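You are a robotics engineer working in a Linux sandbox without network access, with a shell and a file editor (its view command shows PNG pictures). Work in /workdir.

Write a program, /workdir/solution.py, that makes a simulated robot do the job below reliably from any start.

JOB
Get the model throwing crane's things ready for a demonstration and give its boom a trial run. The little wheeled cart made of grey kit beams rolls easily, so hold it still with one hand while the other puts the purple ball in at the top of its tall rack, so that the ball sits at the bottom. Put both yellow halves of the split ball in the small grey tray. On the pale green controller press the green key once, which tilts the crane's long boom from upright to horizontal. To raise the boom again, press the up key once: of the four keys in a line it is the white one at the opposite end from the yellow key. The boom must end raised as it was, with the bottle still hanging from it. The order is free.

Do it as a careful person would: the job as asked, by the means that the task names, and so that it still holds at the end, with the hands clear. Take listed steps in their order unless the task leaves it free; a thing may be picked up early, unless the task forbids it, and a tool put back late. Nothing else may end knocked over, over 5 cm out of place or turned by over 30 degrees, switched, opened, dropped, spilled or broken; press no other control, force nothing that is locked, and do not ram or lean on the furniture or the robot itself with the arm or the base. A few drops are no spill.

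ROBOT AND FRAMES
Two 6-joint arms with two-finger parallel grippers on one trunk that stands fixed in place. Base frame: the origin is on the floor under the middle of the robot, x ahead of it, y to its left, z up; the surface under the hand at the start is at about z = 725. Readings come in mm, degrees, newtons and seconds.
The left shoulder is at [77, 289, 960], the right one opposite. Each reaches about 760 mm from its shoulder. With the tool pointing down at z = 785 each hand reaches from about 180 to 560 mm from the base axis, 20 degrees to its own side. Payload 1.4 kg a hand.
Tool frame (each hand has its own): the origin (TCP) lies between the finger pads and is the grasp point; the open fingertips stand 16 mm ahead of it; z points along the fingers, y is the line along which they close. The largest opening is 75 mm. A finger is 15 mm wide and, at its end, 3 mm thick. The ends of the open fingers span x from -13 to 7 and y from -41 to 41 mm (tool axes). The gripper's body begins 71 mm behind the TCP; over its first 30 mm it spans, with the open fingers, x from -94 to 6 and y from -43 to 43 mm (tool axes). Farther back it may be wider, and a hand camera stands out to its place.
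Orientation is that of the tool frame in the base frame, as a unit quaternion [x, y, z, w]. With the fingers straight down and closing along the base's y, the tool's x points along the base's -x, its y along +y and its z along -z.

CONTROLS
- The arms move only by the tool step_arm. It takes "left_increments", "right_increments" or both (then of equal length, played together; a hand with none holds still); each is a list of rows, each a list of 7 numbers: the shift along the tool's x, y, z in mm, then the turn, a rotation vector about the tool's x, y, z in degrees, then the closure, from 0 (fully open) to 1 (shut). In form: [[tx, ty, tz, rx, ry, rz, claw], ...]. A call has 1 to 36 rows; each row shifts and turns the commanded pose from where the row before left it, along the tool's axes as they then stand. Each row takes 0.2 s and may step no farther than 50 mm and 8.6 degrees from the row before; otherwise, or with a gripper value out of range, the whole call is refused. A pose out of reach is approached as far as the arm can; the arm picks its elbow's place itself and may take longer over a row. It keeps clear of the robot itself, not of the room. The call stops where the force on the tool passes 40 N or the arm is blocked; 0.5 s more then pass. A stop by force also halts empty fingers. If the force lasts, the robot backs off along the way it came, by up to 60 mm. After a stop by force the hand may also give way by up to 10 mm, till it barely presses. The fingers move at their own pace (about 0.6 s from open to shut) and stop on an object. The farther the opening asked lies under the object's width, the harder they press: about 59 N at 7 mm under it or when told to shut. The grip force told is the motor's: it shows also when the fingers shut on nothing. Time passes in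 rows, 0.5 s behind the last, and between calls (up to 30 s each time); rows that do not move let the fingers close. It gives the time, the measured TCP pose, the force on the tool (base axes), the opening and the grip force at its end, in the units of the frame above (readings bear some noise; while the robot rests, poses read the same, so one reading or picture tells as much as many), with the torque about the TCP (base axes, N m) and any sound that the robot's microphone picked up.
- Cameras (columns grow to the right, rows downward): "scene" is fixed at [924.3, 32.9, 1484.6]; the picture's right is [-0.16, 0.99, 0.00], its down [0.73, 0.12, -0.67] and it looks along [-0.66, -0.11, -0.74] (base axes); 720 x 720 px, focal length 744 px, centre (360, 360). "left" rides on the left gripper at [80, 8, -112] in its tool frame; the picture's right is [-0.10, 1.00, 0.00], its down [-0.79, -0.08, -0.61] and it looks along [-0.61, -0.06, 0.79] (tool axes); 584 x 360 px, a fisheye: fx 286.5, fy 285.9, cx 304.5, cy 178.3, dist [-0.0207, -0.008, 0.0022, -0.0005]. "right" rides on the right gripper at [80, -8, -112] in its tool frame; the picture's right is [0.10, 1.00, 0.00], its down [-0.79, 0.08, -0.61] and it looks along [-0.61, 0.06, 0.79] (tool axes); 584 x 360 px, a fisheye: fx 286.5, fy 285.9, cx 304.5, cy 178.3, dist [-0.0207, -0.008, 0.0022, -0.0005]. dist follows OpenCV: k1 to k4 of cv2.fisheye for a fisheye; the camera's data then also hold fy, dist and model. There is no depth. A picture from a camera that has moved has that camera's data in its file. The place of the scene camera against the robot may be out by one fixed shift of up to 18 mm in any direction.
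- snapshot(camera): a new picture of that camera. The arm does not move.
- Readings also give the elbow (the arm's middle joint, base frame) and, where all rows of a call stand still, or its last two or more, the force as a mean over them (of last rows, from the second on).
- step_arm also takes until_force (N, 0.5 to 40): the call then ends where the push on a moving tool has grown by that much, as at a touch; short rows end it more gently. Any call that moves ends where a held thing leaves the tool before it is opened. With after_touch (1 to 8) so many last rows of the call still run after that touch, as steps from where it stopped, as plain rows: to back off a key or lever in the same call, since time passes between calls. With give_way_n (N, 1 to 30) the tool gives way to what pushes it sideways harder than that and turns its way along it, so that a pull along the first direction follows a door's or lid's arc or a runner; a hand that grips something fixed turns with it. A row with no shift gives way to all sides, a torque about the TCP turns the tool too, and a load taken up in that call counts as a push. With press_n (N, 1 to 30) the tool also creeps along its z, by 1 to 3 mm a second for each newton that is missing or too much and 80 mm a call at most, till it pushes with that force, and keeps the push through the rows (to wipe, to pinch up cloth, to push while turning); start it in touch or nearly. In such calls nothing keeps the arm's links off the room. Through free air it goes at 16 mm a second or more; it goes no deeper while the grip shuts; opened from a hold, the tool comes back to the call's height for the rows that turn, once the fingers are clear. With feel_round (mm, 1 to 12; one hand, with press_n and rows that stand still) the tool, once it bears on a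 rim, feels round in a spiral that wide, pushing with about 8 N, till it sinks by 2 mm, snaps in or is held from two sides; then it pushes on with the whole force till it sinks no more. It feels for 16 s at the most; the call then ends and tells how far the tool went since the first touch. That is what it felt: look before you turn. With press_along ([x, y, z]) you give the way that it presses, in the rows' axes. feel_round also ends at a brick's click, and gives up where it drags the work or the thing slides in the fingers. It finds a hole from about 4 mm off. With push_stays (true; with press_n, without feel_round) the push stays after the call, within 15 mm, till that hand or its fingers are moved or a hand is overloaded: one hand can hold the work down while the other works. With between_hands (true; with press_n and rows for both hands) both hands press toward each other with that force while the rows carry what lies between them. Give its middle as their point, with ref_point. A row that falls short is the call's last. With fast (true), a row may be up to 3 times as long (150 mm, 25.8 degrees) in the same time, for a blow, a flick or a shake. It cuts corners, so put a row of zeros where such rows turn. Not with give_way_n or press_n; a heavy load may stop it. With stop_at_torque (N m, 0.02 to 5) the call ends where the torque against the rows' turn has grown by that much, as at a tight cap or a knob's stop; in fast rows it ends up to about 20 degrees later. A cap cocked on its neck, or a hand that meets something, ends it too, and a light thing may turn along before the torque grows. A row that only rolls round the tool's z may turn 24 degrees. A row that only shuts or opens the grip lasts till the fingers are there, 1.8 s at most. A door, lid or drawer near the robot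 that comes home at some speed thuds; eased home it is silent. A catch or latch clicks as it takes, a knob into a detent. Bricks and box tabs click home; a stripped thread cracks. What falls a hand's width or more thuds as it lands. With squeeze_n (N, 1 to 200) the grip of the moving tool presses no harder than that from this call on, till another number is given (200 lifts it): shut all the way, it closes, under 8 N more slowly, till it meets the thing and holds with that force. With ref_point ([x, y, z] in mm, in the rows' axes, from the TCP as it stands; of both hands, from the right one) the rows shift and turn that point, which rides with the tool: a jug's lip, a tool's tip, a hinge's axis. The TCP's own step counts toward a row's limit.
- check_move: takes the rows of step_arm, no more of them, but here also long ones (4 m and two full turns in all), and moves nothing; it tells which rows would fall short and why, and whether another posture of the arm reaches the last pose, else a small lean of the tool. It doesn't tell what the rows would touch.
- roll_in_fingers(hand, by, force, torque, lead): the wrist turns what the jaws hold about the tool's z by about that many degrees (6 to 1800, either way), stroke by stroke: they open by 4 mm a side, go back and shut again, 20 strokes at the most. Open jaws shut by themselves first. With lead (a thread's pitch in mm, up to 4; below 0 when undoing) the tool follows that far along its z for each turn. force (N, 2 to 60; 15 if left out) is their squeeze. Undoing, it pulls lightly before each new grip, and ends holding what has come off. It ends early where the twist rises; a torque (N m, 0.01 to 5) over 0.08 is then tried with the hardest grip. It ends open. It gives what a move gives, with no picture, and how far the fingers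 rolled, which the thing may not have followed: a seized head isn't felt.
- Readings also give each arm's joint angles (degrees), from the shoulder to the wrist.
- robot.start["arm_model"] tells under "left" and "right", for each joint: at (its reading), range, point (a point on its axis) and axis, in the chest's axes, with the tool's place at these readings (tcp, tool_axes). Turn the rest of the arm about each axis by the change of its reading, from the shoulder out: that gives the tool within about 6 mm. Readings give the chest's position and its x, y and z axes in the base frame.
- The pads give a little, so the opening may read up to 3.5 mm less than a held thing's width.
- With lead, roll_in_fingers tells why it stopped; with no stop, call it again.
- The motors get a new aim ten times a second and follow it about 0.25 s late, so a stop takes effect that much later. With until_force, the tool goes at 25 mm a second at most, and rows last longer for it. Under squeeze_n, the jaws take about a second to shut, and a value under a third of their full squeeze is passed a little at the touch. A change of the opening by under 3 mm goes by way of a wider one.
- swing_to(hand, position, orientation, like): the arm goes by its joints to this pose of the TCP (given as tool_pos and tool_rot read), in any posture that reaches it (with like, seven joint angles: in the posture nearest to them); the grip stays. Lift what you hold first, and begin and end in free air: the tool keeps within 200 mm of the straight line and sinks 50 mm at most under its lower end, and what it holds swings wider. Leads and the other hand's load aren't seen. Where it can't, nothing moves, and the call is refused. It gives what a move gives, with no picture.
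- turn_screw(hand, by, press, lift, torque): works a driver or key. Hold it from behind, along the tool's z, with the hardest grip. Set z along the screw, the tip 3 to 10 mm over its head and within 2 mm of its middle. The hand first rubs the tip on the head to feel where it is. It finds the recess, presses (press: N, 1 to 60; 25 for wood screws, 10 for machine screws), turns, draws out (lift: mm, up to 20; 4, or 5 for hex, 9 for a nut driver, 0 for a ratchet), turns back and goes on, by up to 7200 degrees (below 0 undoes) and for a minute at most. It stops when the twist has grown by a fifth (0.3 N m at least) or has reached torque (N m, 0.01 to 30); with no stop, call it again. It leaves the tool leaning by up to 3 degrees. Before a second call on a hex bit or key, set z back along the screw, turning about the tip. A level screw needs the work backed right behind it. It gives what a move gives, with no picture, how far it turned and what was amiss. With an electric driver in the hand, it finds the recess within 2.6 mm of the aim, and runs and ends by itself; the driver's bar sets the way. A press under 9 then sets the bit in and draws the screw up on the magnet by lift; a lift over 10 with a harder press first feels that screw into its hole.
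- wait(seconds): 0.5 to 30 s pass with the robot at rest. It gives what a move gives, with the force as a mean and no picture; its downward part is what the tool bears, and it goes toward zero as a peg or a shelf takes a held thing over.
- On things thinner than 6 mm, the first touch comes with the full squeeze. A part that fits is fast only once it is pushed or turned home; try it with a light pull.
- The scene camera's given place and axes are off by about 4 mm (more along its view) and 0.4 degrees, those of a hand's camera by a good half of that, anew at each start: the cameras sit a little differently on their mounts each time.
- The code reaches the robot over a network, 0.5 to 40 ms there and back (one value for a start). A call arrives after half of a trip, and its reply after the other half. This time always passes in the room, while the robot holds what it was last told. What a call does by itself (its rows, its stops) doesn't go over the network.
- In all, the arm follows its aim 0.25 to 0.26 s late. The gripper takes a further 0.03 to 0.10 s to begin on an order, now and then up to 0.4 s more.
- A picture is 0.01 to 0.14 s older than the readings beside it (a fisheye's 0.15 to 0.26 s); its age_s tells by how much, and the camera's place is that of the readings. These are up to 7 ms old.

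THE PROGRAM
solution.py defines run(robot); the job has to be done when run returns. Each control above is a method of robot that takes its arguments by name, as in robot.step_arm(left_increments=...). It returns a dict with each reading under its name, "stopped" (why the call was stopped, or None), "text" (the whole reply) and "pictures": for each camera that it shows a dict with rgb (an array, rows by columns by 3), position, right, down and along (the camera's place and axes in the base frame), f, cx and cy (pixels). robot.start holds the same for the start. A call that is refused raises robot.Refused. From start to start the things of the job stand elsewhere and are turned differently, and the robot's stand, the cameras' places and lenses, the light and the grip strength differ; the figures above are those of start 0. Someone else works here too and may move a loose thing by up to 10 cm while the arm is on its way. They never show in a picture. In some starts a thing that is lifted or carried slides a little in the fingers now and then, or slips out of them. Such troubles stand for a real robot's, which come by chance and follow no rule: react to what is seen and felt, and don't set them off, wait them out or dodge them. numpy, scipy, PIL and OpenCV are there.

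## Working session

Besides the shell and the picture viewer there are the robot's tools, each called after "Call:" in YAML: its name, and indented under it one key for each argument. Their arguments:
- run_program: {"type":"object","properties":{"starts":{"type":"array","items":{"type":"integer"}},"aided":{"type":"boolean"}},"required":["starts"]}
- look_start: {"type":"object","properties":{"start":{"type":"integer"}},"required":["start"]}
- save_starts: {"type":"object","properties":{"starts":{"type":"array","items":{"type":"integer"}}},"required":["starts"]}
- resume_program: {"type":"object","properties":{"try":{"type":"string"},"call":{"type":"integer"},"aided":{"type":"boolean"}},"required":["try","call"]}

Start 0 reads:
clock: 0.0
left_tool_pos: [316.4, 110.0, 962.0]
left_tool_rot: [0.002, 1.0, -0.001, 0.006]
left_force: [0.1, 0.3, 0.7]
left_wrist_torque: [0.01, -0.01, 0.0]
left_gripper_width: 75.2
left_finger_force: 0.1
left_joint angles: [32.5, 17.9, 0.0, 87.8, 73.7, 90.3, 32.3]
left_elbow: [147.8, 245.9, 1209.6]
right_tool_pos: [301.7, -142.3, 961.5]
right_tool_rot: [-0.001, 1.0, 0.002, 0.001]
right_force: [-0.5, 0.5, -0.1]
right_wrist_torque: [0.0, 0.02, 0.01]
right_gripper_width: 75.3
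right_finger_force: 0.1
right_joint angles: [28.8, 11.8, 0.0, 95.8, 72.3, 89.9, 28.7]
right_elbow: [127.7, -259.9, 1218.8]
chest position: [0.0, -0.0, 959.9]
chest axes: [[1.0, 0.0002, 0.0], [-0.0002, 1.0, 0.0], [0.0, 0.0, 1.0]]
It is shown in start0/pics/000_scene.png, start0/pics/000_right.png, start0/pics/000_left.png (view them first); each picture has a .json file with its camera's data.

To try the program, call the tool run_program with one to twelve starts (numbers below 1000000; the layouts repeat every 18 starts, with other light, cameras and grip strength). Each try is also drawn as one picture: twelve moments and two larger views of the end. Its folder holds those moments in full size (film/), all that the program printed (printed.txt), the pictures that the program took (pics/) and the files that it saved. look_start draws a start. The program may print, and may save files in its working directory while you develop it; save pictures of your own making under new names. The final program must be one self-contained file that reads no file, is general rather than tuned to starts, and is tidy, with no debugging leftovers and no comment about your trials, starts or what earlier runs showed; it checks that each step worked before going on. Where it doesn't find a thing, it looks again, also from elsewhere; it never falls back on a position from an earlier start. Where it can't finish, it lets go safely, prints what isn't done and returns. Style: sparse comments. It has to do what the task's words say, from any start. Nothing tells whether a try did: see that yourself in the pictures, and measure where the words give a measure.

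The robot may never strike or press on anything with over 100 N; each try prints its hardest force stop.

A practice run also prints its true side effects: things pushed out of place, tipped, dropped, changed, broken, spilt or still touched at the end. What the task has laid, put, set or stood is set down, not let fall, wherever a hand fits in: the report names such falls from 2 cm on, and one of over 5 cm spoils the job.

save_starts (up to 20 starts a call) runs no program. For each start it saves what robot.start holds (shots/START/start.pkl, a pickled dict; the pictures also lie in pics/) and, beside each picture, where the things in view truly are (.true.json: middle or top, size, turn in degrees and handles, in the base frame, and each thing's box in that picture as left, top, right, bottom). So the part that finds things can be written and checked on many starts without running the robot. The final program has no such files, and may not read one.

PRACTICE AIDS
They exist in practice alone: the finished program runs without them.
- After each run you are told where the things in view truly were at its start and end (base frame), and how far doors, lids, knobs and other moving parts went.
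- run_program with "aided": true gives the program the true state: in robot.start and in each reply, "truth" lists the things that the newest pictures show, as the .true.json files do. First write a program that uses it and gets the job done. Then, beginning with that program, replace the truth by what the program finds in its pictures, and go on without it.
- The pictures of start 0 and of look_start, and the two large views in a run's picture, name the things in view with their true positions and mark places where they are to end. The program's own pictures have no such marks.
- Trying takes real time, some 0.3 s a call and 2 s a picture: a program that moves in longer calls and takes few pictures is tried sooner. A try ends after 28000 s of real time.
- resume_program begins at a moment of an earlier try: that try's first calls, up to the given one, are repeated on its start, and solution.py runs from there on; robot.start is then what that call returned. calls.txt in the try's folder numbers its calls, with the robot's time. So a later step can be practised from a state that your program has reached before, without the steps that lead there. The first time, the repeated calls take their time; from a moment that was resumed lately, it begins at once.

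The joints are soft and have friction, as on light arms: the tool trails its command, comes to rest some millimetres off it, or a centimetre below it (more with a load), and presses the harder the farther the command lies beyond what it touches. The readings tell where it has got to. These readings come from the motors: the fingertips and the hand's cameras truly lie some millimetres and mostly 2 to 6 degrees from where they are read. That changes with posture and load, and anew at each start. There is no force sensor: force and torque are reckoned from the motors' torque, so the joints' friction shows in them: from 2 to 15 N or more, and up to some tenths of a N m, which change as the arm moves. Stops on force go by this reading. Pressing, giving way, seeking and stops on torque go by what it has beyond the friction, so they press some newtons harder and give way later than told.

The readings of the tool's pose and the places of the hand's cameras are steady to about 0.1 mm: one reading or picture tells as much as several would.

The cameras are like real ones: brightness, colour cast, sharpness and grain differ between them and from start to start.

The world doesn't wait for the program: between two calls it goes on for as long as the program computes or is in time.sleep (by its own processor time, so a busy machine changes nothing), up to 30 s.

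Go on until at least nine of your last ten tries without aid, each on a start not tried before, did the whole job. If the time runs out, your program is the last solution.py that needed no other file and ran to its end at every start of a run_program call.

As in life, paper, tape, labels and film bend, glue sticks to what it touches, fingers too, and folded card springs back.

```bash
cd /workdir; ls -laR . | head -50; cat start0/pics/*.json; nproc; free -g; python3 -c "import cv2, scipy, numpy; print(cv2.__version__, scipy.__version__, numpy.__version__)"; pip list 2>/dev/null
```

```text
.:
total 16
drwxr-xr-x  4 agent agent 4096 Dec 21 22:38 .
drwxr-xr-x 22 root  root  4096 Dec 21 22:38 ..
drwxr-xr-x  2 agent agent 4096 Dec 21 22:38 pics
drwxr-xr-x  3 agent agent 4096 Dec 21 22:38 start0

./pics:
total 8
drwxr-xr-x 2 agent agent 4096 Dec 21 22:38 .
drwxr-xr-x 4 agent agent 4096 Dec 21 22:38 ..

./start0:
total 12
drwxr-xr-x 3 agent agent 4096 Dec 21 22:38 .
drwxr-xr-x 4 agent agent 4096 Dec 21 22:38 ..
drwxr-xr-x 2 agent agent 4096 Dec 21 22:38 pics

./start0/pics:
total 1260
drwxr-xr-x 2 agent agent   4096 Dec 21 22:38 .
drwxr-xr-x 3 agent agent   4096 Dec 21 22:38 ..
-rw-r--r-- 1 agent agent    273 Jan  1  1970 000_left.json
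-rw-r--r-- 1 agent agent 284919 Jan  1  1970 000_left.png
-rw-r--r-- 1 agent agent    274 Jan  1  1970 000_right.json
-rw-r--r-- 1 agent agent 280678 Jan  1  1970 000_right.png
-rw-r--r-- 1 agent agent    194 Jan  1  1970 000_scene.json
-rw-r--r-- 1 agent agent 700251 Jan  1  1970 000_scene.png
{"position": [236.6, 117.6, 1073.6], "right": [0.1018, 0.9948, 0.0001], "down": [0.779, -0.0798, 0.6219], "along": [0.6187, -0.0632, -0.7831], "f": 286.5, "cx": 304.5, "cy": 178.3, "fy": 285.9, "dist": [-0.0207, -0.008, 0.0022, -0.0005], "model": "fisheye", "age_s": 0.181}{"position": [222.9, -150.1, 1071.9], "right": [-0.0984, 0.9951, 0.0031], "down": [0.7858, 0.0759, 0.6139], "along": [0.6107, 0.0628, -0.7894], "f": 286.5, "cx": 304.5, "cy": 178.3, "fy": 285.9, "dist": [-0.0207, -0.008, 0.0022, -0.0005], "model": "fisheye", "age_s": 0.176}{"position": [924.3, 32.9, 1484.6], "right": [-0.1599, 0.9871, 0.0], "down": [0.7332, 0.1188, -0.6696], "along": [-0.661, -0.1071, -0.7427], "f": 744.3, "cx": 360.0, "cy": 360.0, "age_s": 0.037}2
               total        used        free      shared  buff/cache   available
Mem:               3           0           3           0           0           3
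Swap:              0           0           0
4.12.0 1.16.1 2.3.5
```

View /workdir/start0/pics/000_scene.png

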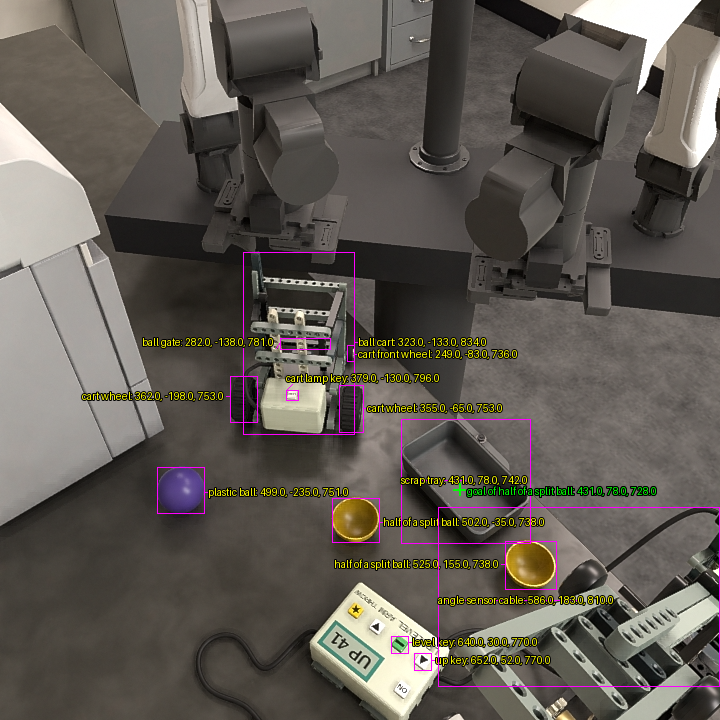

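View /workdir/start0/pics/000_left.png

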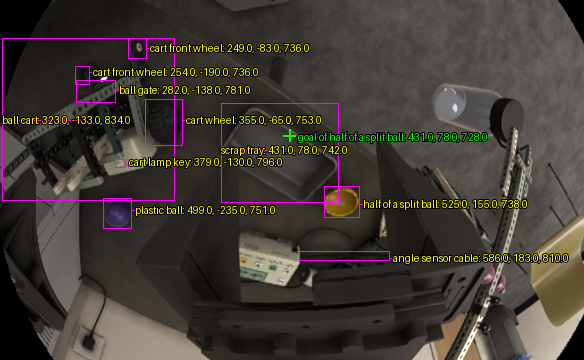

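View /workdir/start0/pics/000_right.png

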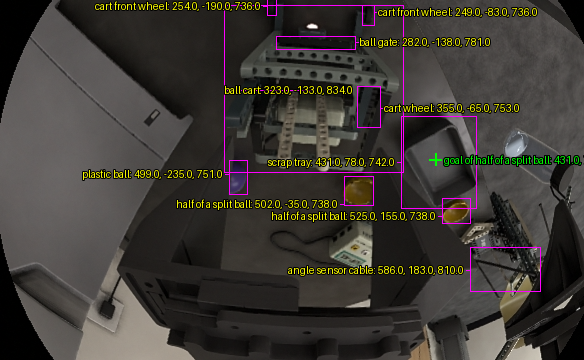

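Call:
save_starts:
  starts: [0,1,2,3,4,5,6,7,8,9,10,11,12,13,14,15,16,17]

```text
shots/0: start.pkl, pics/000_scene.true.json, pics/000_right.true.json, pics/000_left.true.json
shots/1: start.pkl, pics/000_scene.true.json, pics/000_right.true.json, pics/000_left.true.json
shots/2: start.pkl, pics/000_scene.true.json, pics/000_right.true.json, pics/000_left.true.json
shots/3: start.pkl, pics/000_scene.true.json, pics/000_right.true.json, pics/000_left.true.json
shots/4: start.pkl, pics/000_scene.true.json, pics/000_right.true.json, pics/000_left.true.json
shots/5: start.pkl, pics/000_scene.true.json, pics/000_right.true.json, pics/000_left.true.json
shots/6: start.pkl, pics/000_scene.true.json, pics/000_right.true.json, pics/000_left.true.json
shots/7: start.pkl, pics/000_scene.true.json, pics/000_right.true.json, pics/000_left.true.json
shots/8: start.pkl, pics/000_scene.true.json, pics/000_right.true.json, pics/000_left.true.json
shots/9: start.pkl, pics/000_scene.true.json, pics/000_right.true.json, pics/000_left.true.json
shots/10: start.pkl, pics/000_scene.true.json, pics/000_right.true.json, pics/000_left.true.json
shots/11: start.pkl, pics/000_scene.true.json, pics/000_right.true.json, pics/000_left.true.json
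shots/12: start.pkl, pics/000_scene.true.json, pics/000_right.true.json, pics/000_left.true.json
shots/13: start.pkl, pics/000_scene.true.json, pics/000_right.true.json, pics/000_left.true.json
shots/14: start.pkl, pics/000_scene.true.json, pics/000_right.true.json, pics/000_left.true.json
shots/15: start.pkl, pics/000_scene.true.json, pics/000_right.true.json, pics/000_left.true.json
shots/16: start.pkl, pics/000_scene.true.json, pics/000_right.true.json, pics/000_left.true.json
shots/17: start.pkl, pics/000_scene.true.json, pics/000_right.true.json, pics/000_left.true.json
```

```bash
cd /workdir; ls shots/0 shots/0/pics; cat shots/0/pics/000_scene.true.json; echo; cat shots/0/pics/000_left.true.json; echo; python3 -c "
import pickle
s=pickle.load(open('shots/0/start.pkl','rb'))
for k,v in s.items():
    if k=='pictures':
        for c,p in v.items(): print(c,{a:(b if a!='rgb' else b.shape) for a,b in p.items()})
    else: print(k,v)
"
```

```text
shots/0:
pics
start.pkl

shots/0/pics:
000_left.json
000_left.png
000_left.true.json
000_right.json
000_right.png
000_right.true.json
000_scene.json
000_scene.png
000_scene.true.json
{"time_s": 0.0, "things": [{"name": "ball cart", "centre": [323.0, -133.0, 834.0], "size": [116.0, 151.0, 205.0], "yaw": -87.0, "tilt": 0, "foot_top_z": [731.0, 936.0], "box": [243, 252, 354, 434]}, {"name": "plastic ball", "centre": [499.0, -235.0, 751.0], "size": [52.0, 52.0, 52.0], "yaw": -77.0, "tilt": 0, "foot_top_z": [725.0, 777.0], "box": [157, 467, 204, 513]}, {"name": "cart ball rack", "top": [315.0, -140.0, 770.0], "size": [56.0, 56.0], "yaw": -87.0}, {"name": "half of a split ball", "centre": [525.0, 155.0, 738.0], "size": [52.0, 49.0, 26.0], "yaw": -55.0, "tilt": 0, "foot_top_z": [725.0, 751.0], "box": [505, 541, 556, 589]}, {"name":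 "grey scrap tray", "top": [431.0, 78.0, 728.0], "size": [122.0, 67.0], "yaw": -135.0}, {"name": "half of a split ball", "centre": [502.0, -35.0, 738.0], "size": [52.0, 49.0, 26.0], "yaw": -135.0, "tilt": 0, "foot_top_z": [725.0, 751.0], "box": [332, 498, 379, 542]}, {"name": "level key", "centre": [640.0, 30.0, 770.0], "handles": [[640.0, 30.0, 772.0]], "moves": "slides", "axis": [0.0, 0.0, -1.0], "now": -0.0, "shut_open": [0.0, 2.0], "box": [391, 636, 408, 653]}, {"name": "up key", "centre": [652.0, 52.0, 770.0], "handles": [[652.0, 52.0, 772.0]], "moves": "slides", "axis": [0.0, 0.0, -1.0], "now": -0.0, "shut_open": [0.0, 2.0], "box": [414, 653, 431, 670]}, {"name": "ball gate", "centre": [282.0, -138.0, 781.0], "handles": [[278.0, -115.0, 781.0]], "moves": "turns", "axis": [0.0, 0.0, 1.0], "pivot": [284.0, -174.0, 781.0], "now": 0.0, "shut_open": [0.0, 95.0], "box": [280, 338, 330, 349]}, {"name": "cart lamp key", "centre": [379.0, -130.0, 796.0], "handles": [[379.0, -130.0, 798.0]], "moves": "slides", "axis": [0.0, 0.0, -1.0], "now": -0.0, "shut_open": [0.0, 2.0], "box": [286, 390, 298, 400]}, {"name": "cart wheel", "centre": [362.0, -198.0, 753.0], "moves": "turns", "axis": [0.05, -1.0, 0.0], "pivot": [362.0, -198.0, 753.0], "now": 0.0, "shut_open": [0.0, 360.0], "box": [230, 376, 257, 422]}, {"name": "cart wheel", "centre": [355.0, -65.0, 753.0], "moves": "turns", "axis": [0.05, -1.0, 0.0], "pivot": [355.0, -65.0, 753.0], "now": 0.0, "shut_open": [0.0, 360.0], "box": [339, 385, 363, 432]}, {"name": "cart front wheel", "centre": [254.0, -190.0, 736.0], "moves": "turns", "axis": [0.05, -1.0, 0.0], "pivot": [254.0, -190.0, 736.0], "now": 0.0, "shut_open": [0.0, 360.0]}, {"name": "cart front wheel", "centre": [249.0, -83.0, 736.0], "moves": "turns", "axis": [0.05, -1.0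, 0.0], "pivot": [249.0, -83.0, 736.0], "now": 0.0, "shut_open": [0.0, 360.0], "box": [347, 345, 354, 361]}, {"name": "scrap tray", "centre": [431.0, 78.0, 742.0], "size": [140.0, 85.0, 35.0], "yaw": -135.0, "tilt": 0, "foot_top_z": [725.0, 760.0], "box": [401, 419, 530, 543]}, {"name": "angle sensor cable", "centre": [586.0, 183.0, 810.0], "corners": [[656.0, 83.0, 739.0], [527.0, 295.0, 892.0], [524.0, 289.0, 892.0], [653.0, 71.0, 739.0]], "top_z": 892.0, "box": [438, 507, 719, 686]}]}
{"time_s": 0.0, "things": [{"name": "ball cart", "centre": [323.0, -133.0, 834.0], "size": [116.0, 151.0, 205.0], "yaw": -87.0, "tilt": 0, "foot_top_z": [731.0, 936.0], "box": [2, 38, 174, 200]}, {"name": "plastic ball", "centre": [499.0, -235.0, 751.0], "size": [52.0, 52.0, 52.0], "yaw": -77.0, "tilt": 0, "foot_top_z": [725.0, 777.0], "box": [103, 198, 131, 228]}, {"name": "cart ball rack", "top": [315.0, -140.0, 770.0], "size": [56.0, 56.0], "yaw": -87.0}, {"name": "half of a split ball", "centre": [525.0, 155.0, 738.0], "size": [52.0, 49.0, 26.0], "yaw": -55.0, "tilt": 0, "foot_top_z": [725.0, 751.0], "box": [324, 186, 359, 217]}, {"name": "grey scrap tray", "top": [431.0, 78.0, 728.0], "size": [122.0, 67.0], "yaw": -135.0}, {"name": "half of a split ball", "centre": [502.0, -35.0, 738.0], "size": [52.0, 49.0, 26.0], "yaw": -135.0, "tilt": 0, "foot_top_z": [725.0, 751.0]}, {"name": "level key", "centre": [640.0, 30.0, 770.0], "handles": [[640.0, 30.0, 772.0]], "moves": "slides", "axis": [0.0, 0.0, -1.0], "now": -0.0, "shut_open": [0.0, 2.0]}, {"name": "up key", "centre": [652.0, 52.0, 770.0], "handles": [[652.0, 52.0, 772.0]], "moves": "slides", "axis": [0.0, 0.0, -1.0], "now": -0.0, "shut_open": [0.0, 2.0]}, {"name": "ball gate", "centre": [282.0, -138.0, 781.0], "handles": [[278.0,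 -115.0, 781.0]], "moves": "turns", "axis": [0.0, 0.0, 1.0], "pivot": [284.0, -174.0, 781.0], "now": 0.0, "shut_open": [0.0, 95.0], "box": [76, 80, 115, 102]}, {"name": "cart lamp key", "centre": [379.0, -130.0, 796.0], "handles": [[379.0, -130.0, 798.0]], "moves": "slides", "axis": [0.0, 0.0, -1.0], "now": -0.0, "shut_open": [0.0, 2.0], "box": [115, 159, 125, 167]}, {"name": "cart wheel", "centre": [362.0, -198.0, 753.0], "moves": "turns", "axis": [0.05, -1.0, 0.0], "pivot": [362.0, -198.0, 753.0], "now": 0.0, "shut_open": [0.0, 360.0]}, {"name": "cart wheel", "centre": [355.0, -65.0, 753.0], "moves": "turns", "axis": [0.05, -1.0, 0.0], "pivot": [355.0, -65.0, 753.0], "now": 0.0, "shut_open": [0.0, 360.0], "box": [145, 99, 182, 145]}, {"name": "cart front wheel", "centre": [254.0, -190.0, 736.0], "moves": "turns", "axis": [0.05, -1.0, 0.0], "pivot": [254.0, -190.0, 736.0], "now": 0.0, "shut_open": [0.0, 360.0], "box": [75, 66, 89, 84]}, {"name": "cart front wheel", "centre": [249.0, -83.0, 736.0], "moves": "turns", "axis": [0.05, -1.0, 0.0], "pivot": [249.0, -83.0, 736.0], "now": 0.0, "shut_open": [0.0, 360.0], "box": [128, 38, 146, 58]}, {"name": "scrap tray", "centre": [431.0, 78.0, 742.0], "size": [140.0, 85.0, 35.0], "yaw": -135.0, "tilt": 0, "foot_top_z": [725.0, 760.0], "box": [221, 103, 338, 202]}, {"name": "angle sensor cable", "centre": [586.0, 183.0, 810.0], "corners": [[656.0, 83.0, 739.0], [527.0, 295.0, 892.0], [524.0, 289.0, 892.0], [653.0, 71.0, 739.0]], "top_z": 892.0, "box": [299, 251, 389, 260]}]}
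stopped None
text clock: 0.0
left_tool_pos: [316.4, 110.0, 962.0]
left_tool_rot: [0.002, 1.0, -0.001, 0.006]
left_force: [0.1, 0.3, 0.7]
left_wrist_torque: [0.01, -0.01, 0.0]
left_gripper_width: 75.2
left_finger_force: 0.1
left_joint angles: [32.5, 17.9, 0.0, 87.8, 73.7, 90.3, 32.3]
left_elbow: [147.8, 245.9, 1209.6]
right_tool_pos: [301.7, -142.3, 961.5]
right_tool_rot: [-0.001, 1.0, 0.002, 0.001]
right_force: [-0.5, 0.5, -0.1]
right_wrist_torque: [0.0, 0.02, 0.01]
right_gripper_width: 75.3
right_finger_force: 0.1
right_joint angles: [28.8, 11.8, 0.0, 95.8, 72.3, 89.9, 28.7]
right_elbow: [127.7, -259.9, 1218.8]
chest position: [0.0, -0.0, 959.9]
chest axes: [[1.0, 0.0002, 0.0], [-0.0002, 1.0, 0.0], [0.0, 0.0, 1.0]]
clock 0.0
left_tool_pos [316.4, 110.0, 962.0]
left_tool_rot [0.002, 1.0, -0.001, 0.006]
left_force [0.1, 0.3, 0.7]
left_wrist_torque [0.01, -0.01, 0.0]
left_gripper_width 75.2
left_finger_force 0.1
left_joint angles [32.5, 17.9, 0.0, 87.8, 73.7, 90.3, 32.3]
left_elbow [147.8, 245.9, 1209.6]
right_tool_pos [301.7, -142.3, 961.5]
right_tool_rot [-0.001, 1.0, 0.002, 0.001]
right_force [-0.5, 0.5, -0.1]
right_wrist_torque [0.0, 0.02, 0.01]
right_gripper_width 75.3
right_finger_force 0.1
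right_joint angles [28.8, 11.8, 0.0, 95.8, 72.3, 89.9, 28.7]
right_elbow [127.7, -259.9, 1218.8]
chest position [0.0, -0.0, 959.9]
chest axes [[1.0, 0.0002, 0.0], [-0.0002, 1.0, 0.0], [0.0, 0.0, 1.0]]
scene {'position': array([ 924.3,   32.9, 1484.6]), 'right': array([-0.1599,  0.9871,  0.    ]), 'down': array([ 0.7332,  0.1188, -0.6696]), 'along': array([-0.661 , -0.1071, -0.7427]), 'f': 744.3, 'cx': 360.0, 'cy': 360.0, 'age_s': 0.037, 'rgb': (720, 720, 3)}
right {'position': array([ 222.9, -150.1, 1071.9]), 'right': array([-0.0984,  0.9951,  0.0031]), 'down': array([0.7858, 0.0759, 0.6139]), 'along': array([ 0.6107,  0.0628, -0.7894]), 'f': 286.5, 'cx': 304.5, 'cy': 178.3, 'fy': 285.9, 'dist': array([-0.0207, -0.008 ,  0.0022, -0.0005]), 'model': 'fisheye', 'age_s': 0.176, 'rgb': (360, 584, 3)}
left {'position': array([ 236.6,  117.6, 1073.6]), 'right': array([1.018e-01, 9.948e-01, 1.000e-04]), 'down': array([ 0.779 , -0.0798,  0.6219]), 'along': array([ 0.6187, -0.0632, -0.7831]), 'f': 286.5, 'cx': 304.5, 'cy': 178.3, 'fy': 285.9, 'dist': array([-0.0207, -0.008 ,  0.0022, -0.0005]), 'model': 'fisheye', 'age_s': 0.181, 'rgb': (360, 584, 3)}
arm_model {'left': {'at': [32.49, 17.87, 0.0, 87.78, 73.7, 90.32, 32.31], 'range': [[-148.0, 173.0], [-88.0, 118.0], [0.0, 0.0], [2.0, 175.0], [-88.0, 88.0], [2.0, 178.0], [-118.0, 118.0]], 'point': [[60.0, 300.0, -40.9], [76.9, 289.2, 0.0], [76.9, 289.2, 0.0], [145.2, 245.7, 251.3], [357.8, 110.3, 243.0], [391.9, 88.7, 169.4], [359.0, 109.8, 133.7]], 'axis': [[0.0, 0.0, -1.0], [0.5371, 0.8435, 0.0], [0.0, 0.0, 0.0], [0.5371, 0.8435, 0.0], [0.5371, 0.8435, 0.0], [0.8434, -0.5371, 0.0113], [-0.0125, 0.0014, 0.9999]], 'slides': [False, False, False, False, False, False, False], 'tcp': [316.6, 109.8, 2.1], 'tool_axes': [[-0.9999, 0.0032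, -0.0125], [0.0032, 1.0, -0.0014], [0.0125, -0.0014, -0.9999]]}, 'right': {'at': [28.84, 11.75, 0.0, 95.76, 72.29, 89.91, 28.73], 'range': [[-148.0, 173.0], [-88.0, 118.0], [0.0, 0.0], [2.0, 175.0], [-88.0, 88.0], [2.0, 178.0], [-118.0, 118.0]], 'point': [[60.0, -300.0, -40.9], [77.5, -290.3, 0.0], [77.5, -290.3, 0.0], [124.6, -264.4, 258.5], [345.1, -143.0, 242.0], [379.9, -123.8, 168.1], [345.4, -142.8, 132.7]], 'axis': [[0.0, 0.0, 1.0], [-0.4823, 0.876, 0.0], [0.0, 0.0, 0.0], [-0.4823, 0.876, 0.0], [-0.4823, 0.876, 0.0], [-0.876, -0.4823, -0.0035], [0.0023, 0.0031, -1.0]], 'slides': [False, False, False, False, False, False, False], 'tcp': [301.7, -142.5, 1.6], 'tool_axes': [[-1.0, -0.002, -0.0023], [-0.002, 1.0, 0.0031], [0.0023, 0.0031, -1.0]]}}
```

```bash
cd /workdir; mkdir -p dev; python3 -c "
import pickle, numpy as np, cv2
from PIL import Image
for g in range(3):
    ims=[]
    for i in range(g*6,g*6+6):
        s=pickle.load(open(f'shots/{i}/start.pkl','rb'))
        im=s['pictures']['scene']['rgb'].copy()
        cv2.putText(im,str(i),(10,40),0,1.4,(255,0,0),3)
        ims.append(im)
    Image.fromarray(np.vstack([np.hstack(ims[:3]),np.hstack(ims[3:])])).save(f'dev/m{g}.png')
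"
```

```text
(no output)
```

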